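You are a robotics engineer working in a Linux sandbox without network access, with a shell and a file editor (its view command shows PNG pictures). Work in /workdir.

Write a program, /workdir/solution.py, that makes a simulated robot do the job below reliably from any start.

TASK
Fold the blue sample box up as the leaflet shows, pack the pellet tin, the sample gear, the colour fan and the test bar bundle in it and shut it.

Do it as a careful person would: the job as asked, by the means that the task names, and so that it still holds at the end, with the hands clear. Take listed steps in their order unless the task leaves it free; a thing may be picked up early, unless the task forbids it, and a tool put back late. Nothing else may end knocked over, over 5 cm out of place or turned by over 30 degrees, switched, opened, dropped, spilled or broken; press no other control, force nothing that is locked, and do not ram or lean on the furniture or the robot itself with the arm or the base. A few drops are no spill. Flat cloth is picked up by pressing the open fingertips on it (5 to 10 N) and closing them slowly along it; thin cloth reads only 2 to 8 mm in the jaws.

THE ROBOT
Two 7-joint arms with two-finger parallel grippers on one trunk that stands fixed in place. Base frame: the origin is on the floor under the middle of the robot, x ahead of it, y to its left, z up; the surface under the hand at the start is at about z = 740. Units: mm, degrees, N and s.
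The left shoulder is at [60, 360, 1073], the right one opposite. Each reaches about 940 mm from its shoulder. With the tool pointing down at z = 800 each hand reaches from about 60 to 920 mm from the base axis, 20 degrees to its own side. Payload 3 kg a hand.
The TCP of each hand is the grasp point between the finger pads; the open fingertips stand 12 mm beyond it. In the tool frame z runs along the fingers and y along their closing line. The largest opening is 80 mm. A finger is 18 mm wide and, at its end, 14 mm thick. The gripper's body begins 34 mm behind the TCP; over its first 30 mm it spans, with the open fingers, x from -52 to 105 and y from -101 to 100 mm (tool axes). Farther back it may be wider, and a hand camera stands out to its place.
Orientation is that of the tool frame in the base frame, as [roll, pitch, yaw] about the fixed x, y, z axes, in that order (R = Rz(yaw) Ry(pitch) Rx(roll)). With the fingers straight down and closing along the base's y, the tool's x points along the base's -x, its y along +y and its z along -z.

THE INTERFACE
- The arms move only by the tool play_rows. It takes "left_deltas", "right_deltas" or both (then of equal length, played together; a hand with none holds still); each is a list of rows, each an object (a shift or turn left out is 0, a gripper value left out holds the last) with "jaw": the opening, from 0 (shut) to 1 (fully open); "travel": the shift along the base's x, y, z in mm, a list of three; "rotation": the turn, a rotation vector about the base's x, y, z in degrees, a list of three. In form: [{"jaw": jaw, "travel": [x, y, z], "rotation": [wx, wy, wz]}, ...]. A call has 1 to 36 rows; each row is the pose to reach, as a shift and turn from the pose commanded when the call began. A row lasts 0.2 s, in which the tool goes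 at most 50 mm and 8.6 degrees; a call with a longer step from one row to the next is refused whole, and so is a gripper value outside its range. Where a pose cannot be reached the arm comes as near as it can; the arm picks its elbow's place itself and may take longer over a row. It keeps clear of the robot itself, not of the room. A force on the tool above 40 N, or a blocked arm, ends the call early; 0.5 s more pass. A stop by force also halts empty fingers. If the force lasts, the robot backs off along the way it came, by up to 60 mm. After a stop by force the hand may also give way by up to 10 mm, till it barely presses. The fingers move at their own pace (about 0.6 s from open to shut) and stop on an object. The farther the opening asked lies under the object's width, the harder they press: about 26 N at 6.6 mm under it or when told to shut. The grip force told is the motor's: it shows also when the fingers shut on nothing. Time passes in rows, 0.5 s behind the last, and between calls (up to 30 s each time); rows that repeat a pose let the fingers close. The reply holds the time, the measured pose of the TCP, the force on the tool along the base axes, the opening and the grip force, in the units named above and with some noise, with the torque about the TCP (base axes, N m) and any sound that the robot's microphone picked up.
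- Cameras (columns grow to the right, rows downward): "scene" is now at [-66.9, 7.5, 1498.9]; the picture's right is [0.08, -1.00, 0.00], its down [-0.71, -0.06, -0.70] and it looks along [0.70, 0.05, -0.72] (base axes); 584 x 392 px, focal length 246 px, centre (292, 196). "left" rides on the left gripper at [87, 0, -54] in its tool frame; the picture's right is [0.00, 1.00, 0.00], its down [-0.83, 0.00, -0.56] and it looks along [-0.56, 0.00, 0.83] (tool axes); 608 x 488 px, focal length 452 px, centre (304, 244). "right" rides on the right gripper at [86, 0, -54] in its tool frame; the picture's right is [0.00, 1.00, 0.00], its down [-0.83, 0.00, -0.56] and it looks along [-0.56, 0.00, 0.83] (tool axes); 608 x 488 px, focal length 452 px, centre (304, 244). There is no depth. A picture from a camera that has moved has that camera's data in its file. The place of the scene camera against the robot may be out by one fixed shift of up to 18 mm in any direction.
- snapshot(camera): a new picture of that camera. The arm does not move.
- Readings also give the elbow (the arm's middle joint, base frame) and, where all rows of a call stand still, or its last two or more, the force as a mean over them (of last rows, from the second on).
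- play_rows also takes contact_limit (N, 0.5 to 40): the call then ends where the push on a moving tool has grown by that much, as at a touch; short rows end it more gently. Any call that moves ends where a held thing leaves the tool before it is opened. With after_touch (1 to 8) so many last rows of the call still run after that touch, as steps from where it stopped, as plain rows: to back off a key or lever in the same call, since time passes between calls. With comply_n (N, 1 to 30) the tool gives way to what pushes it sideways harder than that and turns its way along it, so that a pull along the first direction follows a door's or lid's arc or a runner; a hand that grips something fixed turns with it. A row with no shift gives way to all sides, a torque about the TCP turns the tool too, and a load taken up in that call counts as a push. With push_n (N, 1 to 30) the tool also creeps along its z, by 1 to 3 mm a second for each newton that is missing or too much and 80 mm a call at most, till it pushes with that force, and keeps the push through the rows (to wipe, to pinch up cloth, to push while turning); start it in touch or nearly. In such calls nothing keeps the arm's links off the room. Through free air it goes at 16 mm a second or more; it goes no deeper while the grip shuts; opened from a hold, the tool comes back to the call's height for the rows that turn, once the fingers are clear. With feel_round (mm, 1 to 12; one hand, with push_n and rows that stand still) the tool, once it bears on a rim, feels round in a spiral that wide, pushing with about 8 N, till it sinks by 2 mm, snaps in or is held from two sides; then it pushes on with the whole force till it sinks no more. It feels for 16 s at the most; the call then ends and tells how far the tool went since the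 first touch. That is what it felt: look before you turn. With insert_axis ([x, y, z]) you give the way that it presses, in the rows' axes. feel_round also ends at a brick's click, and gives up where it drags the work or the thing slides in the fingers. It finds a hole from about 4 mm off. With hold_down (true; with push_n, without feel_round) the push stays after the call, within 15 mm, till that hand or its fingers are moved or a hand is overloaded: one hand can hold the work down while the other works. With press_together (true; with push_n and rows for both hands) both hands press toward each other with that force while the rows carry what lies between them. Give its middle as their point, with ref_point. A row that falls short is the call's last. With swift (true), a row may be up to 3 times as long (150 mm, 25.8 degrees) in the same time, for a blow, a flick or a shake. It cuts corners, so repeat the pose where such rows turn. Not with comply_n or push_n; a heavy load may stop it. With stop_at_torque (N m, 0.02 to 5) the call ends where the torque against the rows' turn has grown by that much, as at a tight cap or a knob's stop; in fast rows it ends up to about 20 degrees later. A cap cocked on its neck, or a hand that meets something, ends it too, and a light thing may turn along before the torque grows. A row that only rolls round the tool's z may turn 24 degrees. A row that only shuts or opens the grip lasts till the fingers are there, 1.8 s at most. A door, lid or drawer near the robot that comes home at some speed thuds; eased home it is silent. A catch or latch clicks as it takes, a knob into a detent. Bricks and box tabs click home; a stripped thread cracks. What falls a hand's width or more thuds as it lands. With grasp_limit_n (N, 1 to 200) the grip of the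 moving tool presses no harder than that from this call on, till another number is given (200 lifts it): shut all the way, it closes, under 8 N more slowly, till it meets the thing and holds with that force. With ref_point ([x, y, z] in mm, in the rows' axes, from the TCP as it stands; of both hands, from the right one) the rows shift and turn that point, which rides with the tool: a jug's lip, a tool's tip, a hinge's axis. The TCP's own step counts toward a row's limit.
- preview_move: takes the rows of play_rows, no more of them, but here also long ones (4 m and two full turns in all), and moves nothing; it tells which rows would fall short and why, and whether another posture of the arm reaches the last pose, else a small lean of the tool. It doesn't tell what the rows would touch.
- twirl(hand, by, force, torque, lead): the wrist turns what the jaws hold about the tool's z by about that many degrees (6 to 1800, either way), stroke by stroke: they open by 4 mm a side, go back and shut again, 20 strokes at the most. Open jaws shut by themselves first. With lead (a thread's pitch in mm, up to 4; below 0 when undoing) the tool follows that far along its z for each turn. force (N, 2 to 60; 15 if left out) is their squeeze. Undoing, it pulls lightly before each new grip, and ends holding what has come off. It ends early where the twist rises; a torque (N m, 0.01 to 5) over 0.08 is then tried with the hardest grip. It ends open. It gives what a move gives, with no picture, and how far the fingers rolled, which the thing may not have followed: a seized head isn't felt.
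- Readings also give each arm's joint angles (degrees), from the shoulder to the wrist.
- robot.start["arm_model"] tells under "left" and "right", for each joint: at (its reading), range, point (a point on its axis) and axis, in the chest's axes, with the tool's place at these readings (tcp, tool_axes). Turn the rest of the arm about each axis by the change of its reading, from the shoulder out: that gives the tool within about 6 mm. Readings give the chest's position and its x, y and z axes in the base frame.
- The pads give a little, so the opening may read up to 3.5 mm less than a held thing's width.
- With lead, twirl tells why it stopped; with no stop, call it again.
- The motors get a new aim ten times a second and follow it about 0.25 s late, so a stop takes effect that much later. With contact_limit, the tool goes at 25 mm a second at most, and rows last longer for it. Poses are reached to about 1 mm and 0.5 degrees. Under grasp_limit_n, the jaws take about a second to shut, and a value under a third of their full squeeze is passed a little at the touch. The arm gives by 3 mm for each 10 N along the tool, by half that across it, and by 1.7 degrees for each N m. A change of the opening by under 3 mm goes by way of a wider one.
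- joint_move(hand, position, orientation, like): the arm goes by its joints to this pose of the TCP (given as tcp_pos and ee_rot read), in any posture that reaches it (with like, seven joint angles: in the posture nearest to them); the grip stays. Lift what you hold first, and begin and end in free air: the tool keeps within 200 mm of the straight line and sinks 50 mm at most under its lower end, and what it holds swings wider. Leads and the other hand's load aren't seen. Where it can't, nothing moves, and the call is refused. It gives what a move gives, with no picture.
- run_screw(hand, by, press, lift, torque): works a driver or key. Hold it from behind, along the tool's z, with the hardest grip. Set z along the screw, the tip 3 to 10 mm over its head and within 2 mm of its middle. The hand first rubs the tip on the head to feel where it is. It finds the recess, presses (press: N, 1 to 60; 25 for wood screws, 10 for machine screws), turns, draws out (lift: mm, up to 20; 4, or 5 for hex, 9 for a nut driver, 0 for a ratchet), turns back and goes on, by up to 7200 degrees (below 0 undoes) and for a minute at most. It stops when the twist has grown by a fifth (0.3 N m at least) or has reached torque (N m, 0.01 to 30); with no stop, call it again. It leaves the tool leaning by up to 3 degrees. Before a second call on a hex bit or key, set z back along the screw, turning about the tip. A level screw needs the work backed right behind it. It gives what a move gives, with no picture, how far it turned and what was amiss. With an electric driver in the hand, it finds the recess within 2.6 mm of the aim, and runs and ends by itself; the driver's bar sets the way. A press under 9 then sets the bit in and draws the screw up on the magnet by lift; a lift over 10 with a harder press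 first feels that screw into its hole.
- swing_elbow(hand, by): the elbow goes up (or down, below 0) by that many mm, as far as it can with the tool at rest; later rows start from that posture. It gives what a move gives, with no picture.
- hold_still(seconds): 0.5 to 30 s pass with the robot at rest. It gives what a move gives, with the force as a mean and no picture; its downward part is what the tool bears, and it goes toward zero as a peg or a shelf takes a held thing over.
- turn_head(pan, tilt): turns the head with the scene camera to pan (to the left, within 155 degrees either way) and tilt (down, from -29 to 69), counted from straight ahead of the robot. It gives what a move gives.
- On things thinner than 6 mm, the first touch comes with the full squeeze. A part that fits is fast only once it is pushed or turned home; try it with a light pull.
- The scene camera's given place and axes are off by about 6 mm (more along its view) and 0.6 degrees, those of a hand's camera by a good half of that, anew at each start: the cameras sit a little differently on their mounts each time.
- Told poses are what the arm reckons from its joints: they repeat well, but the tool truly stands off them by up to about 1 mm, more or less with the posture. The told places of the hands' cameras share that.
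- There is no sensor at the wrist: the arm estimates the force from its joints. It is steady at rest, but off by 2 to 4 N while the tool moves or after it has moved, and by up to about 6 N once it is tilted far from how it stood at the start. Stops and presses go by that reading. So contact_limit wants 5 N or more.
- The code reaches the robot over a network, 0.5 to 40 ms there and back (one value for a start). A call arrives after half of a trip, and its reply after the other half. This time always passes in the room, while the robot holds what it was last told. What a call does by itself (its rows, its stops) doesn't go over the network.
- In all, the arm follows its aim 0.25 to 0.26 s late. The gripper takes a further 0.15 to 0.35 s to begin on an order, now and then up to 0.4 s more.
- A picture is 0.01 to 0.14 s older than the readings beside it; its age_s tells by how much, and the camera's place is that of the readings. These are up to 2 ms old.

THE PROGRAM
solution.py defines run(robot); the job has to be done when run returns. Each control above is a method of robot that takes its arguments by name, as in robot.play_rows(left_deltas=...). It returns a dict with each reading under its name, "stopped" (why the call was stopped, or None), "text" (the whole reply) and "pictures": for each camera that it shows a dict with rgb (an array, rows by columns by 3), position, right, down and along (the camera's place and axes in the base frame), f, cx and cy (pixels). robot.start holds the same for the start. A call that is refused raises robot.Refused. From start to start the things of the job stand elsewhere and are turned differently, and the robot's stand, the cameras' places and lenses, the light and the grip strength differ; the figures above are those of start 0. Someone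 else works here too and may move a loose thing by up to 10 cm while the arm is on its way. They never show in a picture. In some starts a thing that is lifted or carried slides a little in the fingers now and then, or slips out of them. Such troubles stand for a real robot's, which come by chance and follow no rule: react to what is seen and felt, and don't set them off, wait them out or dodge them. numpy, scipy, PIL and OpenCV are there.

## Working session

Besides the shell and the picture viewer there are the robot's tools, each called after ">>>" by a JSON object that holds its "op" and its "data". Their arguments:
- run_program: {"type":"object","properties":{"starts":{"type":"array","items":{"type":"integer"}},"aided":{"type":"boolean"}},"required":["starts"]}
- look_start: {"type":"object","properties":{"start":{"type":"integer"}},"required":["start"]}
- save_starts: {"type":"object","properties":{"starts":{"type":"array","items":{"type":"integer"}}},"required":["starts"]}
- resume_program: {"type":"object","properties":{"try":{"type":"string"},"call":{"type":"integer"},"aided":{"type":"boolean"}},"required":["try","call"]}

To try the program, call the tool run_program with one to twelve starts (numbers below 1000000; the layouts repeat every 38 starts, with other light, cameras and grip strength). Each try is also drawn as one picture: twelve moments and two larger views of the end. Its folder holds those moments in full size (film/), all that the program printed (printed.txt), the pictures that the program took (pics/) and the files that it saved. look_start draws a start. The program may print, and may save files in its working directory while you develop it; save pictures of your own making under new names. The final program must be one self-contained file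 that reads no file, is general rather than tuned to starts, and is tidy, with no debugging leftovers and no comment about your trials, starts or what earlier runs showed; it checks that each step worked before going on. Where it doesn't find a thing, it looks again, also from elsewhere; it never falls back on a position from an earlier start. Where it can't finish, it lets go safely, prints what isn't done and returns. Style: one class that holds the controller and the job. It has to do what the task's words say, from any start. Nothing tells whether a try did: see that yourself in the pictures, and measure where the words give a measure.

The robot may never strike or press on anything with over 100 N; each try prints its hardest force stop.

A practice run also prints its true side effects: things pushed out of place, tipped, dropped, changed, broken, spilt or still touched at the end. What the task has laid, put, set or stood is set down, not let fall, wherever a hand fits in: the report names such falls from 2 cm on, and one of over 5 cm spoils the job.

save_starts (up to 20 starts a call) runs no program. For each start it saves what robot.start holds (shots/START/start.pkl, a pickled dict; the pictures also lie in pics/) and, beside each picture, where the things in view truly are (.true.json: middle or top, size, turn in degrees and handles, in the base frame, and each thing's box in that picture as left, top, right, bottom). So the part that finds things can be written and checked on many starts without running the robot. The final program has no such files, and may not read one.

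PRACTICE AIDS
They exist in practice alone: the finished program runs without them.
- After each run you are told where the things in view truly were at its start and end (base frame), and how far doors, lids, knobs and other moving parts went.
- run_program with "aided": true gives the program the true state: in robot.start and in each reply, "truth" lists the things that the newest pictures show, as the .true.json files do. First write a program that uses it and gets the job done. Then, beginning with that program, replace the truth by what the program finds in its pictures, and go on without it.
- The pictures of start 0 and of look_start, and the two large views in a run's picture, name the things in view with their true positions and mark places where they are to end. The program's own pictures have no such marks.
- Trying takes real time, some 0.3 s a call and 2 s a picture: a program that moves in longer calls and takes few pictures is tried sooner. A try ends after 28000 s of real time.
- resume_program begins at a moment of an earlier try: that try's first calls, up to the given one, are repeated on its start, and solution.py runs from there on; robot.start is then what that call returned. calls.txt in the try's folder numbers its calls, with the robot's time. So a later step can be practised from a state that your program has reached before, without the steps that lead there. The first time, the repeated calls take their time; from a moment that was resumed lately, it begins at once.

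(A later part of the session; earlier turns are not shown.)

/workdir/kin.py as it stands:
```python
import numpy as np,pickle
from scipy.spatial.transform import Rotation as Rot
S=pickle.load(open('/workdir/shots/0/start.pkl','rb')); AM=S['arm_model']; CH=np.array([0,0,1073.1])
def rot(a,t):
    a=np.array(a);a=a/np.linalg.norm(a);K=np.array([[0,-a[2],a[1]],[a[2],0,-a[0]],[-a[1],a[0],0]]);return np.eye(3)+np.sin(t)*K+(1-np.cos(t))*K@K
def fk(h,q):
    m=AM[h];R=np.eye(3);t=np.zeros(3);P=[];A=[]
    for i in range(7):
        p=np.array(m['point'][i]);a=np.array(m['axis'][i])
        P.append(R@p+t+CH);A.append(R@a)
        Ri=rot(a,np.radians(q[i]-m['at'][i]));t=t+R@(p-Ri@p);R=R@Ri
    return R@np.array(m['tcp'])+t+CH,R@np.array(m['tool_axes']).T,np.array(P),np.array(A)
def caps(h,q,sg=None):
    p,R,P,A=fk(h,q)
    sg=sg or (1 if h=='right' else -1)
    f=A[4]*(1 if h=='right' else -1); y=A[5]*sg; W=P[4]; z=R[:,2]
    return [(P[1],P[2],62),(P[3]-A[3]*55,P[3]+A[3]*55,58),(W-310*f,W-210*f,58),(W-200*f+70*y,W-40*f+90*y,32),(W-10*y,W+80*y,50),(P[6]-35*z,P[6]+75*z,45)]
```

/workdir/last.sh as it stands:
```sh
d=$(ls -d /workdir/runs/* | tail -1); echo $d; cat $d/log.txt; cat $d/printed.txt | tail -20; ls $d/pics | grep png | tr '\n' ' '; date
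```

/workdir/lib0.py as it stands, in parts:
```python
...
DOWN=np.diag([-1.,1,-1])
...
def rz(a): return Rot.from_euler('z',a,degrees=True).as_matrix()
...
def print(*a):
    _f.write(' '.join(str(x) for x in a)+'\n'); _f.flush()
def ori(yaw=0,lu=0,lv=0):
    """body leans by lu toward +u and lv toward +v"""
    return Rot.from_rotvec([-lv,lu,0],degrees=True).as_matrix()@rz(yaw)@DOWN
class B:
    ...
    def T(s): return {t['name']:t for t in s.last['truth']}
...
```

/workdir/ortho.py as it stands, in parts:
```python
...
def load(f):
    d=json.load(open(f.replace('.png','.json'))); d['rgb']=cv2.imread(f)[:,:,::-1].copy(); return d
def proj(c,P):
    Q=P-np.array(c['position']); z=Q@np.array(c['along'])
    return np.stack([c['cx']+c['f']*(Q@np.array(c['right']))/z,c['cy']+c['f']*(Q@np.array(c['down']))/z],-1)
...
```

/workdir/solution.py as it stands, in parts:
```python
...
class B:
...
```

View /workdir/pics/m.png

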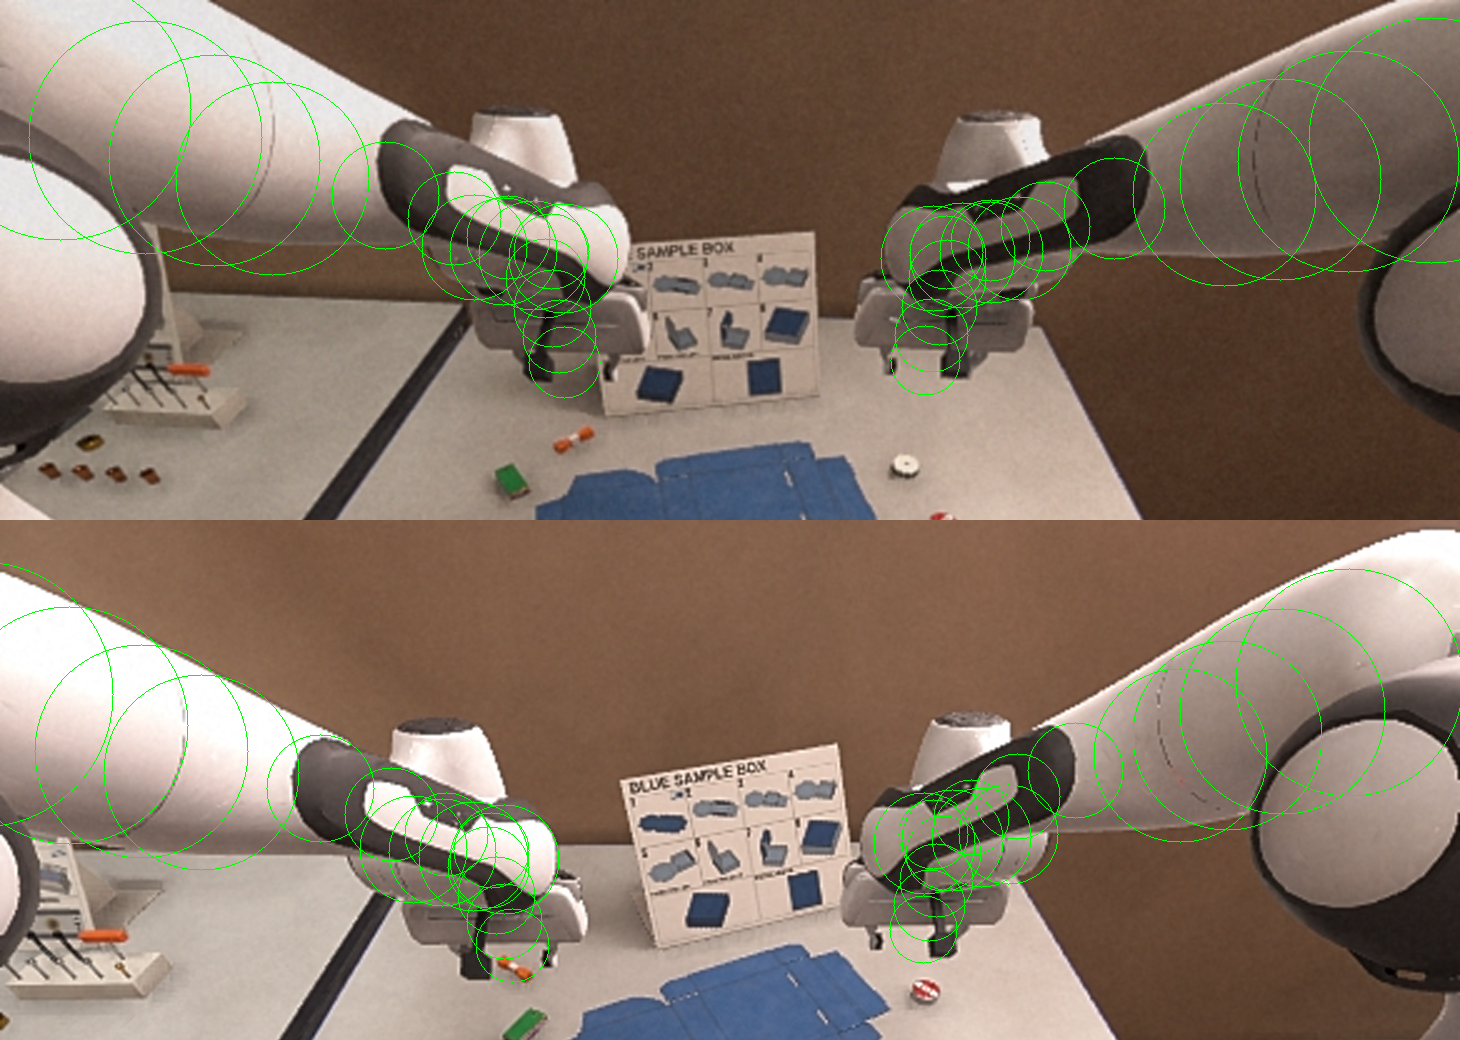

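```bash
cd /workdir; python3 - <<'E'
s=open('kin.py').read()
s=s.replace("(P[6]-35*z,P[6]+75*z,45)]","(p-255*z,p-150*z,45),(W,p-207*z,48)]")
s+='''
from lib0 import ori,rz,DOWN
import builtins;print=builtins.print
def ik(h,q,p,R,n=None):
    q=np.array(q,float);p0,R0,_,_=fk(h,q);w=Rot.from_matrix(R@R0.T).as_rotvec()
    n=n or int(max(np.linalg.norm(p-p0)/30,np.linalg.norm(w)/.1))+1;rg=np.array(AM[h]['range'])
    for i in list(range(1,n+1))+[n]*3:
        pt=p0+(p-p0)*i/n;Rt=Rot.from_rotvec(w*i/n).as_matrix()@R0
        pc,Rc,P,A=fk(h,q)
        e=np.r_[(pt-pc)/300,Rot.from_matrix(Rt@Rc.T).as_rotvec()]
        J=np.vstack([np.cross(A,pc-P).T/300,A.T])
        q=np.clip(q+np.degrees(J.T@np.linalg.solve(J@J.T+1e-4*np.eye(6),e)),rg[:,0],rg[:,1])
    return q
def gap(ql,qr):
    t=np.linspace(0,1,8)[:,None];best=(1e9,)
    for i,(a,b,r) in enumerate(caps('left',ql)):
        for j,(c,d,s) in enumerate(caps('right',qr)):
            D=np.linalg.norm((a+(b-a)*t)[:,None]-(c+(d-c)*t)[None],axis=2).min()-r-s
            best=min(best,(round(D),i,j))
    return best
BOX=[(618,35,16),(583,-43,-9),(649,-116,22),(537,-134,4),(711,-86,26),(583,98,-14),(584,9,31),(503,162,-6),(689,29,-13),(701,100,13),(498,-16,29)]
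def pose(box,h,q,Q,q0=None):
    A=rz(box[2]);R=A@Q;p=np.array([box[0],box[1],740])+A@np.array(q,float)-12*R[:,2]
    return ik(h,S[h+'_joint angles'] if q0 is None else q0,p,R)
def test(name,l,L,r,Rr):
    o=[];m=[]
    for b in BOX:
        ql,qr=pose(b,'left',l,L),pose(b,'right',r,Rr);o.append(gap(ql,qr)[0])
        rg=np.array(AM['left']['range']);m.append([np.minimum(q-rg[:,0],rg[:,1]-q) for q in (ql,qr)])
    m=np.min(m,0);print(name,o,'margins',[(int(x.argmin())+1,int(x.min())) for x in m])
'''
open('kin.py','w').write(s)
E
python3 - <<'E'
from kin import *
b=BOX[0]
print(pose(b,'left',[0,0,80],ori()), pose(b,'left',[0,0,80],ori(-90)),pose(b,'left',[0,0,80],ori(90,0,45)))
print('exp1',gap(pose(b,'left',[102,19,3],ori()),pose(b,'right',[-119,0,44],ori())))
print('exp7',gap(pose(b,'left',[44,49,7],ori(90,0,30)),pose(b,'right',[-78,0,34],ori())))
print('exp9 ok',gap(pose(b,'left',[30,60,8],ori(90,0,35)),pose(b,'right',[-70,0,25],ori(90))))
for n,L,R,d in (('def def',ori(),ori(),93),('def def20',ori(),ori(0,0,-20),35),('def in30',ori(),ori(-90,0,-30),23),('in45 def',ori(90,0,45),ori(),23)):
    print(n,[gap(pose(b,'left',[0,0,80],L),pose(b,'right',[0,-x,80],R)) for x in (d,d+50,d+100)])
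test('far lift L works',[145,20,10],ori(),[-40,-20,3],ori(0,-15))
test('far lift R works',[-40,20,3],ori(0,-15),[145,-20,10],ori())
test('near lift R works',[40,20,3],ori(0,30),[-135,-20,20],ori())
test('near lift L works',[-135,20,20],ori(),[40,-20,3],ori(0,30))
test('both Lfar',[65,25,30],ori(0,8,10),[-65,-25,30],ori(0,-8,-10))
test('both Rfar',[-65,25,30],ori(0,-8,10),[65,-25,30],ori(0,8,-10))
test('both Lfar u',[65,15,30],ori(0,25,0),[-65,-15,30],ori(0,-25,0))
test('both Lfar uv',[65,15,30],ori(0,25,12),[-65,-15,30],ori(0,-25,-12))
test('both Rfar uv',[-65,15,30],ori(0,-25,12),[65,-15,30],ori(0,25,-12))
E
```

```text
[ 22.8  35.6   7.9 105.1  -7.2  39.7  50.8] [ 16.5  36.4  14.7 104.9 -13.4  40.3 -35.3] [  8.7  34.6  20.2 114.6  85.   22.4  50. ]
exp1 (-2, 3, 6)
exp7 (-5, 4, 6)
exp9 ok (17, 4, 6)
def def [(-40, 4, 4), (1, 4, 4), (43, 4, 4)]
def def20 [(-39, 4, 4), (3, 4, 4), (43, 6, 4)]
def in30 [(-21, 5, 4), (9, 5, 4), (48, 6, 4)]
in45 def [(0, 4, 6), (34, 4, 4), (65, 4, 4)]
far lift L works [30, -1, 46, 33, 41, 9, 45, 36, -6, 0, 52] margins [(2, 4), (6, 25)]
far lift R works [-66, 27, -11, 26, -29, 36, -21, 38, 282, 139, 12] margins [(7, 6), (2, 0)]
near lift R works [69, 17, 85, 77, 315, 25, 88, 68, -13, 30, 88] margins [(2, 0), (4, 19)]
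near lift L works [-15, 63, -46, 57, -39, 85, -47, 88, 70, 100, 37] margins [(4, 12), (2, 0)]
both Lfar [30, 20, 41, 41, 43, 19, 52, 20, 10, 22, 54] margins [(2, 27), (4, 24)]
both Rfar [17, 23, 3, 18, -32, 47, 7, 25, 34, 5, 19] margins [(7, 17), (2, 14)]
both Lfar u [113, 48, 48, 102, 108, 77, 117, 100, -27, 51, 117] margins [(2, 0), (6, 0)]
both Lfar uv [134, 125, 136, 136, 144, 120, 136, 138, 49, 121, 135] margins [(2, 18), (6, 1)]
both Rfar uv [83, 134, 26, 141, 17, 137, 36, 168, 132, 256, 81] margins [(2, 0), (2, 0)]
```

```bash
cd /workdir; python3 - <<'E'
import pickle,numpy as np,cv2
from ortho import proj
ims=[]
for s in range(20):
    S=pickle.load(open(f'/workdir/shots/{s}/start.pkl','rb'))
    c=S['pictures']['scene']
    y,x=np.meshgrid(np.arange(700,-600,-3.),np.arange(1100,300,-3.))
    p=proj(c,np.stack([x,y,0*x+742],-1)).astype(np.float32)
    im=cv2.remap(c['rgb'],p[...,0]-.5,p[...,1]-.5,cv2.INTER_CUBIC)[:,:,::-1].copy()
    for X in range(400,1001,100):
        r=int((1100-X)/3);cv2.line(im,(0,r),(8,r),(0,0,255));cv2.line(im,(229,r),(237,r),(0,0,255))
    cv2.putText(im,f"{s}",(12,20),0,.6,(0,0,255),2)
    ims.append(im); print(s,S['head pan, tilt'],round(c['f']),S['left_tcp_pos'],S['right_tcp_pos'],S['chest position'][2],[round(S['pictures'][h]['f']) for h in('left','right')],S['pictures']['left']['rgb'].shape[:2],c['rgb'].shape[:2])
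cv2.imwrite('pics/m.png',np.vstack([np.hstack(ims[i:i+4]) for i in range(0,20,4)]))
E
```

```text
0 [4.5, 45.7] 246 [556.9, 260.5, 1040.4] [608.1, -186.1, 1032.1] 1073.1 [452, 452] (488, 608) (392, 584)
1 [-3.8, 49.5] 225 [552.0, 236.6, 1002.5] [598.3, -263.0, 997.4] 1073.0 [452, 452] (488, 608) (392, 584)
2 [-3.5, 48.1] 257 [553.6, 103.7, 974.3] [484.0, -283.6, 1039.1] 1073.1 [452, 452] (488, 608) (392, 584)
3 [-3.0, 44.0] 239 [566.3, 142.4, 1049.3] [634.3, -264.8, 1061.7] 1073.0 [452, 452] (488, 608) (392, 584)
4 [-4.4, 46.5] 304 [479.7, 75.0, 1029.5] [432.2, -327.4, 1028.3] 1073.0 [452, 452] (488, 608) (392, 584)
5 [8.5, 43.8] 297 [320.8, 689.0, 1024.6] [645.7, -131.2, 1075.0] 1073.2 [452, 452] (488, 608) (392, 584)
6 [4.6, 49.2] 245 [557.4, 148.3, 1030.5] [524.4, -255.7, 1052.9] 1073.0 [452, 452] (488, 608) (392, 584)
7 [-4.2, 49.7] 226 [523.3, 101.9, 1060.6] [582.8, -349.5, 1006.8] 1072.9 [452, 452] (488, 608) (392, 584)
8 [-0.1, 47.2] 295 [553.2, 173.8, 1070.3] [603.2, -288.3, 1016.9] 1073.1 [452, 452] (488, 608) (392, 584)
9 [-1.1, 44.8] 254 [542.3, 250.9, 987.1] [583.3, -262.3, 973.7] 1072.9 [452, 452] (488, 608) (392, 584)
10 [1.7, 51.2] 270 [571.6, 393.8, 1007.6] [529.0, -170.0, 1074.8] 1072.9 [452, 452] (488, 608) (392, 584)
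11 [11.2, 49.3] 291 [516.4, 273.8, 1057.5] [608.0, -229.4, 1014.0] 1073.1 [452, 452] (488, 608) (392, 584)
12 [4.5, 46.3] 274 [449.6, 272.5, 989.2] [477.1, -203.6, 977.2] 1072.9 [452, 452] (488, 608) (392, 584)
13 [1.3, 48.0] 287 [467.2, 242.5, 1006.8] [499.7, -176.6, 1057.3] 1072.7 [452, 452] (488, 608) (392, 584)
14 [-2.8, 47.1] 226 [604.1, 289.0, 991.1] [591.0, -229.1, 1080.3] 1073.0 [452, 452] (488, 608) (392, 584)
15 [10.1, 50.1] 239 [593.1, 351.1, 1050.1] [526.0, -121.5, 1078.0] 1073.0 [452, 452] (488, 608) (392, 584)
16 [10.0, 50.5] 266 [380.7, 402.9, 1051.2] [643.3, -20.5, 971.7] 1073.0 [452, 452] (488, 608) (392, 584)
17 [0.4, 48.0] 274 [478.2, 247.4, 972.5] [582.4, -203.3, 1039.2] 1072.9 [452, 452] (488, 608) (392, 584)
18 [13.4, 46.6] 283 [452.6, 317.7, 1065.8] [557.2, -178.1, 1045.2] 1072.9 [452, 452] (488, 608) (392, 584)
19 [-2.2, 52.4] 220 [558.5, 254.4, 1065.3] [520.8, -187.1, 1016.3] 1073.0 [452, 452] (488, 608) (392, 584)
```

View /workdir/pics/m.png

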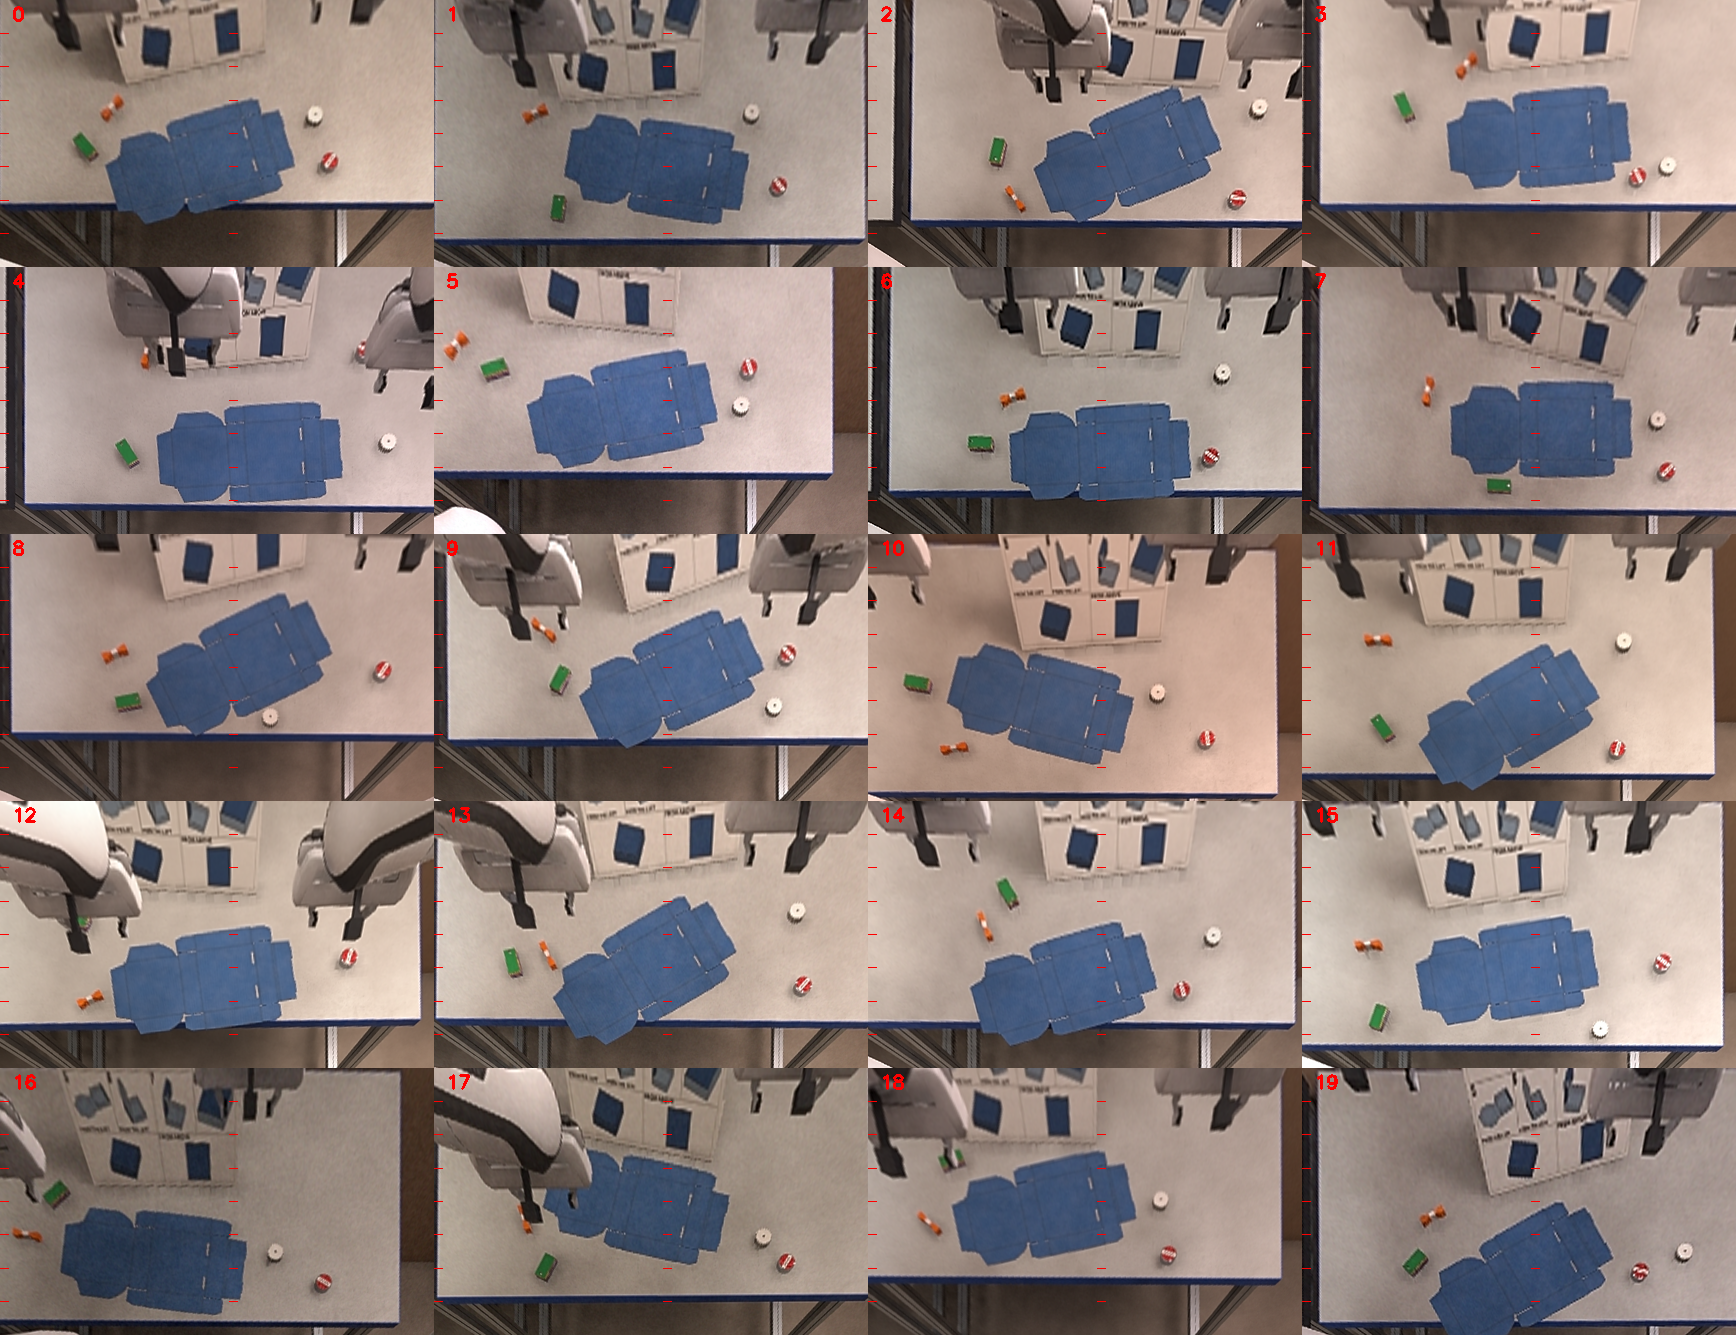

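```bash
cd /workdir
cat > core0.py <<'E'
import numpy as np
import cv2
from scipy.spatial.transform import Rotation

HANDS = ("left", "right")
TIP = 12.0


def cos(a):
    return np.cos(np.radians(a))


def sin(a):
    return np.sin(np.radians(a))


def turn(x=0.0, y=0.0, z=0.0):
    return Rotation.from_rotvec([x, y, z], degrees=True).as_matrix()


def stance(yaw=0.0, lean_u=0.0, lean_v=0.0):
    return turn(-lean_v, lean_u) @ turn(z=yaw) @ np.diag([-1.0, 1.0, -1.0])


class Trouble(Exception):
    pass


class Core:
    def __init__(self, robot):
        self.robot = robot
        self.reading = robot.start
        self.origin = np.array([0.0, 0.0, 740.0])
        self.axes = np.eye(3)
        self.aim = {}
        self.gap = {h: min(80.0, self.reading[h + "_gripper_width"]) for h in HANDS}
        for hand in HANDS:
            self.aim[hand] = self.measured(hand)

    def measured(self, hand):
        rotation = Rotation.from_euler("xyz", self.reading[hand + "_ee_rot"], degrees=True)
        return np.array(self.reading[hand + "_tcp_pos"], float), rotation.as_matrix()

    def tip(self, hand, aimed=False):
        place, axes = self.aim[hand] if aimed else self.measured(hand)
        return self.axes.T @ (place + TIP * axes[:, 2] - self.origin)

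    def force(self, hand):
        return self.axes.T @ np.array(self.reading[hand + "_force"])

    def move(self, ways, speed=200.0, dwell=0, **options):
        """ways: hand -> list of (tip, stance, gap)"""
        now = {h: (*self.aim[h], self.gap[h]) for h in ways}
        rows = {h: [] for h in ways}
        for leg in range(max(len(w) for w in ways.values())):
            goal, count = {}, 1
            for hand, way in ways.items():
                place, axes, gap = now[hand]
                tip, new_axes, new_gap = (*way[leg], None, None)[:3] if leg < len(way) else (None,) * 3
                new_axes = axes if new_axes is None else self.axes @ new_axes
                tip = place + TIP * axes[:, 2] if tip is None else self.origin + self.axes @ np.array(tip, float)
                goal[hand] = (tip - TIP * new_axes[:, 2], new_axes, gap if new_gap is None else new_gap)
                angle = np.degrees(Rotation.from_matrix(new_axes @ axes.T).magnitude())
                count = max(count, int(np.ceil(max(np.linalg.norm(goal[hand][0] - place) / (0.2 * speed), angle / 8.0))))
            for hand in ways:
                (place, axes, gap), (new_place, new_axes, new_gap) = now[hand], goal[hand]
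                swing = Rotation.from_matrix(new_axes @ axes.T).as_rotvec(degrees=True)
                for part in np.arange(1, count + 1) / count:
                    rows[hand].append((place + part * (new_place - place), turn(*(part * swing)) @ axes, new_gap))
            now = goal
        for hand in ways:
            rows[hand] += rows[hand][-1:] * dwell
        for first in range(0, len(rows[hand]), 36):
            deltas = {h + "_deltas": [self.delta(h, *row) for row in rows[h][first:first + 36]] for h in ways}
            self.reading = self.robot.play_rows(**deltas, **options)
            for hand in ways:
                *self.aim[hand], self.gap[hand] = rows[hand][first:first + 36][-1]
            if self.reading["stopped"]:
                for hand in HANDS:
                    self.aim[hand] = self.measured(hand)
                raise Trouble(self.reading["stopped"])
            if "out of reach" in self.reading["text"]:
                for hand in ways:
                    self.aim[hand] = self.measured(hand)
                raise Trouble("reach")

    def delta(self, hand, place, axes, gap):
        start, start_axes = self.aim[hand]
        swing = Rotation.from_matrix(axes @ start_axes.T).as_rotvec(degrees=True)
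        return {"travel": (place - start).tolist(), "rotation": swing.tolist(), "jaw": float(np.clip(gap / 80.0, 0, 1))}

    def go(self, hand, tip=None, axes=None, gap=None, **options):
        self.move({hand: [(tip, axes, gap)]}, **options)

    def trace(self, hand, tips, **options):
        self.move({hand: [(tip,) for tip in tips]}, **options)

    def wait(self, seconds):
        self.reading = self.robot.hold_still(seconds=seconds)

    def settle(self, hand):
        self.aim[hand] = (self.measured(hand)[0], self.aim[hand][1])
E
cat > devlib.py <<'E'

import time, traceback
np.set_printoptions(precision=1,suppress=True,linewidth=200)
_f=open('log.txt','w')
def print(*a):
    _f.write(' '.join(str(x) for x in a)+'\n'); _f.flush()
SH={'left side':'LS','right side':'RS','left front ear':'LFE','right front ear':'RFE','left back ear':'LBE','right back ear':'RBE','front wall':'FW','wall top':'WT','inner wall':'IW','back wall':'BW','lid':'LID','lid flap':'FL','left lid wing':'LW','right lid wing':'RW'}
PIV={'left side':(-91.5,0),'right side':(91.5,0),'front wall':(0,-86.5),'back wall':(0,86.5)}
def f1(v): return ','.join(f'{x:.1f}' for x in v)
def f0(v): return ','.join(f'{x:.0f}' for x in v)
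class DevMixin:
    quiet=False
    def T(s): return {t['name'].replace('blue sample box ',''):t for t in s.reading.get('truth',[])}
    def ang(s,n): return s.T().get(n,{}).get('now',np.nan)
    def true_frame(s):
        T=s.T(); b=T['blue sample box']; A=[(0,0)];B=[b['centre'][:2]]
        for k,p in PIV.items():
            if k in T: A.append(p);B.append(T[k]['pivot'][:2])
        a=np.radians(b['yaw']);ev=np.array([-np.sin(a),np.cos(a)])
        for k in('lid','lid flap','inner wall','wall top'):
            if k in T:
                for w in('pivot','centre'): B.append(T[k][w][:2]);A.append((0,(np.array(B[-1])-B[0])@ev))
        A=np.array(A,float);B=np.array(B);a0=A-A.mean(0);b0=B-B.mean(0)
        yaw=np.degrees(np.arctan2((a0[:,0]*b0[:,1]-a0[:,1]*b0[:,0]).sum(),(a0*b0).sum()))
        R=turn(z=yaw); return np.r_[B.mean(0)-R[:2,:2]@A.mean(0),740.],R
    def frame(s): s.origin,s.axes=s.true_frame()
    def log(s,tag='',hands=HANDS):
        T=s.T(); bx=''
        if 'blue sample box' in T:
            o,R=s.true_frame(); bx='box '+f1(np.r_[(s.axes.T@(o-s.origin))[:2],np.degrees(np.arcsin((s.axes.T@R)[1,0]))])+(f" tilt{T['blue sample box']['tilt']}" if T['blue sample box']['tilt'] else '')
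        old=s.__dict__.setdefault('_old',{}); ch=[]
        for k,v in SH.items():
            if k in T and (abs(T[k]['now']-old.get(k,0))>1.5 or (tag and abs(T[k]['now'])>1.5)): old[k]=T[k]['now']; ch.append(f"{v}={T[k]['now']:.0f}")
        print(f"{tag} {s.reading['t']:.0f}s",*[f"{h[0]}[{f1(s.tip(h))}]F[{f0(s.force(h))}]g{s.reading[h+'_gripper_width']:.0f}" for h in hands],bx,*ch,*[l for l in s.reading['text'].split('\n') if not l.startswith(('t:','left_','right_','chest','head','left joints','right joints','stops so'))])
    def move(s,ways,*a,**k):
        try: return super().move(ways,*a,**k)
        finally:
            if not s.quiet: s.log('',list(ways))
    def snap(s,*cams):
        for c in cams: s.reading=s.robot.snapshot(camera=c)
E
cat > exp.py <<'E'
class Dev(DevMixin,Core):
    def hold(s,hand,u,v,Q,gap,pre=(0,0),press=9,z0=3):
        s.move({hand:[([u,v,70],Q,gap),([u,v,z0+9],)]})
        s.trace(hand,[[u,v,z0-1],[u+pre[0],v+pre[1],z0-press]],speed=15)
    def job(s):
        s.frame()
        s.hold('right',-40,-10,stance(0,-12),60,(4,0),z0=5)
        for yaw,half in ((0,8.7),(-90,14.2)):
            s.quiet=True
            s.move({'left':[([130,15,70],stance(yaw),0),([130,15,10],)]})
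            s.go('left',[130,15,.5],speed=10,dwell=1); top=s.tip('left')[2]; s.log('touch')
            for f,dz,sp in ((6,1.8,15),(8,1.8,15),(10,1.8,15),(10,1.0,15),(12,1.8,15),(8,1.8,40),(8,2.4,15)):
                s.frame(); u=143+half; z=top-dz
                s.trace('left',[[s.tip('left')[0],15,s.tip('left')[2]+6],[u+5,15,s.tip('left')[2]+6]],speed=60,dwell=1);s.settle('left')
                s.go('left',[u+3,15,z],speed=25)
                s.go('left',[u-1.5,15,z],speed=10)
                ax=(s.axes@[-1,0,0]).tolist()
                s.go('left',dwell=2,push_n=f,insert_axis=ax); s.log(f'yaw{yaw} f{f} dz{dz} sp{sp}',['left'])
                s.trace('left',[[u-1.5-h*h/103,15,z+h] for h in (6,12)],speed=sp,push_n=f,insert_axis=ax); s.log('   ->',['left'])
                s.go('left',s.tip('left',True)+[25,0,0],speed=60,dwell=1);s.settle('left')
def run(robot):
    d=Dev(robot)
    try: d.job()
    except Exception: print(traceback.format_exc())
E
cat core0.py devlib.py exp.py > solution.py
```

```text
(no output)
```

>>> {"op": "run_program", "data": {"starts": [12], "aided": true}}

```text
start 12: the program ran to its end; ended at 125 s after 90 calls; force stops 0; side effects: sb box is still touched; picture: runs/010_start12/film.png
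truly, at the start (base frame, mm): blue sample box middle [558.0, 20.0, 741.0], turned 7.0 degrees; pellet tin middle [603.0, -330.0, 749.0], turned -19.0 degrees; blue sample box inside top [558.0, 22.0, 743.0], turned 7.0 degrees; sample gear middle [857.0, -206.0, 748.0], turned -154.0 degrees; colour fan middle [733.0, 462.0, 748.0], turned 65.0 degrees; test bar bundle middle [495.0, 426.0, 748.0], turned -66.0 degrees; blue sample box left lid wing middle [425.0, 228.0, 741.0], turned to 0.0 degrees (shut 90.0, open 0.0); blue sample box left front ear middle [456.0, -105.0, 741.0], turned to -0.0 degrees (shut 90.0, open 0.0); blue sample box inner wall middle [579.0, -148.0, 741.0], turned to -0.0 degrees (shut 90.0, open 0.0); blue sample box lid middle [532.0, 238.0, 741.0], turned to 0.0 degrees (shut 90.0, open 0.0); blue sample box lid flap middle [520.0, 340.0, 741.0], turned to 0.0 degrees (shut 90.0, open 0.0); blue sample box wall top middle [575.0, -120.0, 741.0], turned to -0.0 degrees (shut 90.0, open 0.0); blue sample box front wall middle [572.0, -91.0, 741.0], turned to -0.0 degrees (shut 90.0, open 0.0); blue sample box left back ear middle [429.0, 117.0, 741.0], turned to 0.0 degrees (shut 90.0, open 0.0); blue sample box back wall middle [545.0, 132.0, 741.0], turned to -0.0 degrees (shut 90.0, open 0.0); blue sample box right lid wing middle [637.0, 254.0, 741.0], turned to 0.0 degrees (shut 90.0, open 0.0)
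truly, at the end (base frame, mm): blue sample box middle [559.0, 25.0, 741.0], turned 9.0 degrees; pellet tin middle [603.0, -330.0, 749.0], turned -19.0 degrees; blue sample box inside top [559.0, 27.0, 743.0], turned 9.0 degrees; colour fan middle [733.0, 462.0, 748.0], turned 65.0 degrees; test bar bundle middle [495.0, 426.0, 748.0], turned -66.0 degrees; blue sample box right side middle [675.0, 44.0, 742.0], turned to 0.5 degrees (shut 90.0, open 0.0); blue sample box left side middle [443.0, 6.0, 742.0], turned to 0.1 degrees (shut 90.0, open 0.0); blue sample box front wall middle [577.0, -86.0, 742.0], turned to 0.0 degrees (shut 90.0, open 0.0); blue sample box right back ear middle [656.0, 154.0, 742.0], turned to 0.1 degrees (shut 90.0, open 0.0); blue sample box left front ear middle [462.0, -105.0, 742.0], turned to 0.0 degrees (shut 90.0, open 0.0); blue sample box back wall middle [541.0, 136.0, 741.0], turned to 0.0 degrees (shut 90.0, open 0.0); blue sample box left back ear middle [425.0, 116.0, 742.0], turned to 0.1 degrees (shut 90.0, open 0.0); blue sample box inner wall middle [586.0, -142.0, 742.0], turned to -0.0 degrees (shut 90.0, open 0.0); leaflet middle [912.0, 139.0, 873.0], turned -93.0 degrees; blue sample box right lid wing middle [628.0, 262.0, 742.0], turned to -0.0 degrees (shut 90.0, open 0.0); blue sample box lid middle [523.0, 241.0, 742.0], turned to -0.0 degrees (shut 90.0, open 0.0)
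truly, parts that move: blue sample box left lid wing turns from 90 (shut) to 0 (open) degrees: 0 at the start, 0 to 0 on the way, 0 at the end; blue sample box left front ear turns from 90 (shut) to 0 (open) degrees: -0 at the start, -0 to -0 on the way, 0 at the end; blue sample box inner wall turns from 90 (shut) to 0 (open) degrees: -0 at the start, -0 to -0 on the way, -0 at the end; blue sample box lid turns from 90 (shut) to 0 (open) degrees: 0 at the start, 0 to 0 on the way, -0 at the end; blue sample box lid flap turns from 90 (shut) to 0 (open) degrees: 0 at the start, 0 to 0 on the way, 0 at the end; blue sample box wall top turns from 90 (shut) to 0 (open) degrees: -0 at the start, -0 to -0 on the way, -0 at the end; blue sample box front wall turns from 90 (shut) to 0 (open) degrees: -0 at the start, -0 to -0 on the way, 0 at the end; blue sample box left back ear turns from 90 (shut) to 0 (open) degrees: 0 at the start, 0 to 0.1 on the way, 0.1 at the end
```

```bash
cd /workdir; ./last.sh
```

```text
/workdir/runs/010_start12
 2s r[-40.1,-9.3,14.5]F[0,1,0]g60 box -0.2,-0.0,0.1
 4s r[-36.8,-8.3,5.0]F[-7,-2,20]g60 box 3.0,1.5,0.2
touch 10s l[129.7,14.9,3.1]F[-5,2,7]g0 r[-36.3,-8.2,5.1]F[-5,-1,19]g60 box 3.4,1.5,0.0
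yaw0 f6 dz1.8 sp15 14s l[151.0,15.5,2.4]F[6,1,1]g0 box 0.3,-0.0,0.1
   -> 16s l[146.9,14.2,12.4]F[-3,-0,1]g0 box 0.1,0.0,0.1
yaw0 f8 dz1.8 sp15 23s l[150.8,15.5,3.2]F[7,-1,-1]g0 box 0.0,-0.0,0.1
   -> 24s l[149.0,16.5,13.8]F[7,1,-2]g0 box -0.6,0.2,0.3 RS=13
yaw0 f10 dz1.8 sp15 31s l[150.7,15.3,3.7]F[8,1,-0]g0 box 0.1,-0.0,0.0 RS=2
   -> 32s l[148.6,16.2,14.7]F[9,1,-2]g0 box -0.5,0.8,0.2 RS=14
yaw0 f10 dz1.0 sp15 39s l[146.7,14.6,2.8]F[0,0,1]g0 box 0.1,0.2,0.1 RS=-0
   -> 41s l[122.8,15.0,14.3]F[-0,-1,-1]g0 box 0.3,0.2,0.1
yaw0 f12 dz1.8 sp15 47s l[150.0,16.1,2.9]F[11,-1,-1]g0 box -0.6,0.1,0.2 RS=2
   -> 48s l[147.9,16.5,14.5]F[11,-1,-2]g0 box -1.1,0.3,0.4 RS=14
yaw0 f8 dz1.8 sp40 54s l[151.1,15.1,1.9]F[7,-2,-1]g0 box 0.2,-0.1,-0.0 RS=1
   -> 56s l[149.6,15.3,13.7]F[7,-1,-4]g0 box 0.0,0.0,-0.0 RS=13
yaw0 f8 dz2.4 sp15 62s l[150.7,15.4,1.7]F[7,-1,-0]g0 box 0.1,-0.0,0.1 RS=1
   -> 64s l[149.3,16.1,12.9]F[7,-3,-3]g0 box -0.3,0.2,0.3 RS=13
touch 70s l[130.4,15.0,3.0]F[-3,1,5]g0 r[-39.1,-9.2,5.1]F[-5,-1,18]g60 box 0.2,0.1,0.1 RS=-0
yaw-90 f6 dz1.8 sp15 75s l[154.6,15.1,2.9]F[6,-2,-2]g0 box 0.0,0.0,0.0 RS=2
   -> 77s l[153.2,15.1,12.8]F[6,-0,-4]g0 box -0.2,0.0,0.1 RS=13
yaw-90 f8 dz1.8 sp15 83s l[154.5,16.1,3.2]F[8,-2,-1]g0 box -0.1,0.7,0.2 RS=3
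   -> 85s l[152.9,16.6,13.0]F[7,-1,-3]g0 box -0.1,0.8,0.2 RS=14
yaw-90 f10 dz1.8 sp15 91s l[154.0,15.6,2.2]F[9,-2,-0]g0 box -0.7,0.0,0.3 RS=2
   -> 93s l[151.8,16.0,13.2]F[9,-0,-4]g0 box -0.9,0.2,0.5 RS=14
yaw-90 f10 dz1.0 sp15 99s l[154.5,15.4,3.6]F[10,-2,-2]g0 box -0.3,0.1,0.3 RS=2
   -> 100s l[139.3,14.2,14.5]F[-1,0,-1]g0 box -0.3,0.2,0.4
yaw-90 f12 dz1.8 sp15 107s l[154.3,16.3,3.3]F[10,-3,-0]g0 box -0.0,0.7,0.1 RS=3
   -> 108s l[151.5,17.6,14.4]F[10,-1,-3]g0 box -0.6,0.8,0.3 RS=15
yaw-90 f8 dz1.8 sp40 114s l[155.0,14.7,2.4]F[6,-3,0]g0 box 0.2,-0.0,0.0 RS=2
   -> 116s l[153.4,15.0,12.8]F[7,-2,-4]g0 box 0.0,0.1,0.1 RS=14
yaw-90 f8 dz2.4 sp15 122s l[155.1,15.3,2.2]F[9,-1,-1]g0 box 0.1,-0.0,-0.1 RS=2
   -> 124s l[153.6,15.8,12.0]F[7,-3,-3]g0 box 0.2,-0.0,-0.0 RS=13
000_left.png 000_right.png 000_scene.png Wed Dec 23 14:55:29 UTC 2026
```

```bash
cd /workdir; sed -i 's/^BOX=.*/BOX=[(558,20,7),(435,-60,0),(435,60,10),(520,-80,-5),(520,80,12),(605,-50,10),(605,50,-3),(605,0,3)]/' kin.py; python3 - <<'E'
from kin import *
test('far lift',[130,15,30],ori(-90),[-40,-10,3],ori(0,-12))
test('far lift0',[160,15,0],ori(0),[-40,-10,3],ori(0,-12))
test('near lift',[40,15,3],ori(0,20),[-125,-10,30],ori())
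test('both start',[155,20,10],ori(0,5,8),[-155,-20,10],ori(0,-5,-8))
test('both start15',[155,20,10],ori(0,15,8),[-155,-20,10],ori(0,-15,-8))
test('both end',[72,20,30],ori(0,15,8),[-72,-20,30],ori(0,-15,-8))
test('front ear',[0,215,3],ori(),[50,-55,30],ori())
test('front ear',[0,215,3],ori(),[-50,-55,30],ori())
test('back ear',[50,55,30],ori(),[0,-170,3],ori(90,0,-10))
test('back ear',[-50,55,30],ori(),[0,-170,3],ori(90,0,-10))
test('back ear',[-50,55,30],ori(0,0,8),[0,-170,3],ori(90,0,-15))
test('FW lift',[0,55,3],ori(0,8,12),[0,-190,50],ori())
test('FW 90',[0,55,3],ori(0,8,12),[0,-100,90],ori(0,0,-15))
test('FW pinch',[0,215,3],ori(),[0,-60,50],ori(0,0,0))
E
cat > steps.py <<'E'
SHOULDER={'left':np.array([60,360,0.]),'right':np.array([60,-360,0.])}
class Steps(Core):
    def corner(self, axes, direction, gap=0.0):
        """Offset from the tip's middle to the part of the finger ends that lies foremost along direction."""
        along = axes.T @ np.array(direction, float)
        side = np.where(np.abs(along[:2]) > 0.2, np.sign(along[:2]), 0.0)
        return axes[:, :2] @ (side * [8.7, 14.0 + gap / 2])
    def drop(self, axes, gap=0.0):
        return np.abs(axes[2, :2]) @ [8.7, 14.0 + gap / 2]
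    def hop(self, targets, height=80.0):
        ways = {}
        for hand, (tip, axes, gap) in targets.items():
            here = self.tip(hand, True)
            ways[hand] = [([*here[:2], max(here[2], height)],), ([*tip[:2], max(tip[2], height)], axes, gap), (tip,)]
        self.move(ways)
    def hold(self, hand, u, v, axes, gap, against=(0, 0), depth=8.0):
        level = 3.0 + self.drop(axes, gap)
        self.hop({hand: ([u, v, level + 6], axes, gap)})
        outward = self.axes.T @ (self.aim[hand][0] - SHOULDER[hand])
        shift = -0.25 * depth * outward[:2] / np.linalg.norm(outward[:2]) + against
        self.trace(hand, [[u, v, level - 1], [u + shift[0], v + shift[1], level - depth]], speed=15)
    def prise(self, hand, edge, inward, axes, radius, height, push=10.0):
        edge, inward = np.array([*edge, 0.0]), np.array([*inward, 0.0])
        up = np.array([0, 0, 1.0])
        at = edge - self.corner(axes, inward)
        self.hop({hand: (edge + 6 * inward + 9 * up, axes, 0)})
        self.go(hand, edge + 6 * inward + 0.3 * up, speed=12, dwell=1)
        low = (self.tip(hand)[2] - 2.9) * up
        self.trace(hand, [edge + 6 * inward + 9 * up, at - 5 * inward + 8 * up], speed=60)
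        self.trace(hand, [at - 4 * inward + low + 0.6 * up, at + low, at + 2.5 * inward + low - 0.5 * up], speed=12)
        self.log('low',[hand])
        press = dict(push_n=push, insert_axis=(self.axes @ inward).tolist())
        self.go(hand, dwell=1, **press)
        start = self.tip(hand, True)
        self.trace(hand, [start + h * up + (radius - np.sqrt(radius ** 2 - h ** 2)) * inward for h in np.linspace(0, height, 6)[1:]], speed=30, **press)
        self.aim[hand] = (self.measured(hand)[0] + self.axes @ (0.3 * push * inward), self.aim[hand][1])
    def raise_panel(self, hand, side, hinge, v, width, axes):
        self.prise(hand, (side * (hinge + width), v), (-side, 0), axes, width, 0.5 * width)
        off = self.corner(axes, (-side, 0, 0))
        self.trace(hand, [np.array([side * (hinge + width * cos(a)), v, width * sin(a) - e]) - off for a, e in ((45, 5), (60, 10), (70, 14))], speed=40)
        self.go(hand, np.array([side * (hinge + width + 10), v, width * .5]) - off, speed=80, dwell=1)
        self.settle(hand)
    def squeeze(self, hinge, v, width, angle, seconds):
        ways, start, back = {}, {}, {}
        for hand, side in (("left", 1), ("right", -1)):
            def at(u, z, lean):
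                axes = stance(0, side * lean, side * 8)
                return np.array([side * (hinge + u), v + side * 20, z]) - self.corner(axes, (-side, 0, 0)), axes, 0
            start[hand] = at(width + 8, 0.22 * width, 0)
            ways[hand] = [at(width * cos(a) + 1.5, width * sin(a) - 11, 0) for a in (35, 45, 60, 75)]
            r = width - 9
            ways[hand] += [at(r * cos(a) + 1.5 * sin(a), 1.5 + r * sin(a) - 1.5 * cos(a), min(15, a - 85)) for a in np.linspace(90, angle, 6)]
            back[hand] = [ways[hand][-3], ways[hand][-6], at(25, r, 5), at(25, 80, 0)]
        self.hop(start)
        self.move(ways, speed=40)
        self.wait(seconds); self.log('held')
        self.move(back, speed=80)
    def sides(self):
        self.hold("right", -40, -5, stance(0, -12), 60, (1, 0))
        self.raise_panel("left", 1, 91.5, 10, 51.5, stance())
        self.frame()
        self.hop({"right": ([-140, -5, 80], stance(), 0)})
        self.hold("left", 40, 10, stance(0, 20), 60, (-1, 0))
        self.raise_panel("right", -1, 91.5, -5, 51.5, stance())
        self.frame()
        self.squeeze(91.5, 0, 51.5, 134, 10)
    def ear(self, hand, side, end, angle, seconds):
        axes = stance(0, 0, 6 * end)
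        hinge = np.array([side * 94.0, end * 83.3, 33.0])
        def at(a, r=45):
            along = np.array([-side * sin(a), end * cos(a), 0])
            push = np.array([-side * cos(a), -end * sin(a), 0])
            return hinge + r * along - 1.5 * push - self.corner(axes, push) * [1, 1, 0]
        self.hop({hand: (at(-25), axes, 0)})
        self.trace(hand, [at(a) for a in np.linspace(15, angle, 9)], speed=70)
        self.wait(seconds)
        self.trace(hand, [at(a) for a in (120, 90, 60)] + [at(60) + [0, 0, 45]], speed=120)
    def ears(self):
        self.frame()
        self.hop({"left": ([0, 215, 80], stance(), 80), "right": ([-120, -130, 80], stance(), 0)})
        self.hold("left", 0, 215, stance(), 80)
        for side in (-1, 1):
            self.ear("right", side, -1, 145, 2)
        self.frame()
        self.hop({"left": ([120, 130, 80], stance(), 0), "right": ([0, -172, 80], stance(90, 0, -12), 80)})
        self.hold("right", 0, -172, stance(90, 0, -12), 80)
        for side in (1, -1):
            self.ear("left", side, 1, 145, 2)
E
cat > exp.py <<'E'
class Dev(DevMixin,Steps):
    def job(s):
        s.frame()
        s.sides(); s.log('SIDES'); s.snap('left','right')
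        s.ears(); s.log('EARS'); s.snap('left','right')
E
cat > tail.py <<'E'
def run(robot):
    d=Dev(robot)
    try: d.job()
    except Exception: print(traceback.format_exc())
E
echo 'cd /workdir; cat core0.py steps.py devlib.py exp.py tail.py > solution.py' > b.sh; chmod +x b.sh; ./b.sh
```

```text
far lift [7, 13, 11, 6, 7, 9, -8, 0] margins [(2, 35), (4, 28)]
far lift0 [20, 32, 31, 13, 29, 19, -13, 0] margins [(2, 23), (4, 28)]
near lift [19, 31, 32, 15, 27, 23, -6, 5] margins [(2, 36), (4, 17)]
both start [140, 147, 147, 134, 147, 141, 101, 121] margins [(2, 28), (4, 8)]
both start15 [205, 155, 223, 185, 222, 196, 96, 169] margins [(2, 14), (7, 0)]
both end [68, 70, 68, 68, 68, 71, 66, 68] margins [(2, 41), (6, 14)]
front ear [117, 154, 145, 125, 118, 118, 101, 107] margins [(4, 12), (4, 36)]
front ear [129, 173, 158, 142, 133, 121, 115, 120] margins [(4, 12), (4, 21)]
back ear [105, 97, 128, 91, 114, 95, 105, 97] margins [(4, 33), (4, 19)]
back ear [116, 87, 125, 102, 124, 94, 115, 117] margins [(4, 21), (4, 19)]
back ear [136, 109, 135, 127, 136, 131, 122, 130] margins [(4, 17), (4, 21)]
FW lift [99, 112, 102, 106, 96, 96, 106, 98] margins [(4, 29), (4, 17)]
FW 90 [62, 57, 49, 58, 57, 70, 66, 63] margins [(4, 29), (4, 21)]
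FW pinch [123, 162, 153, 134, 126, 120, 113, 114] margins [(4, 12), (4, 27)]
```

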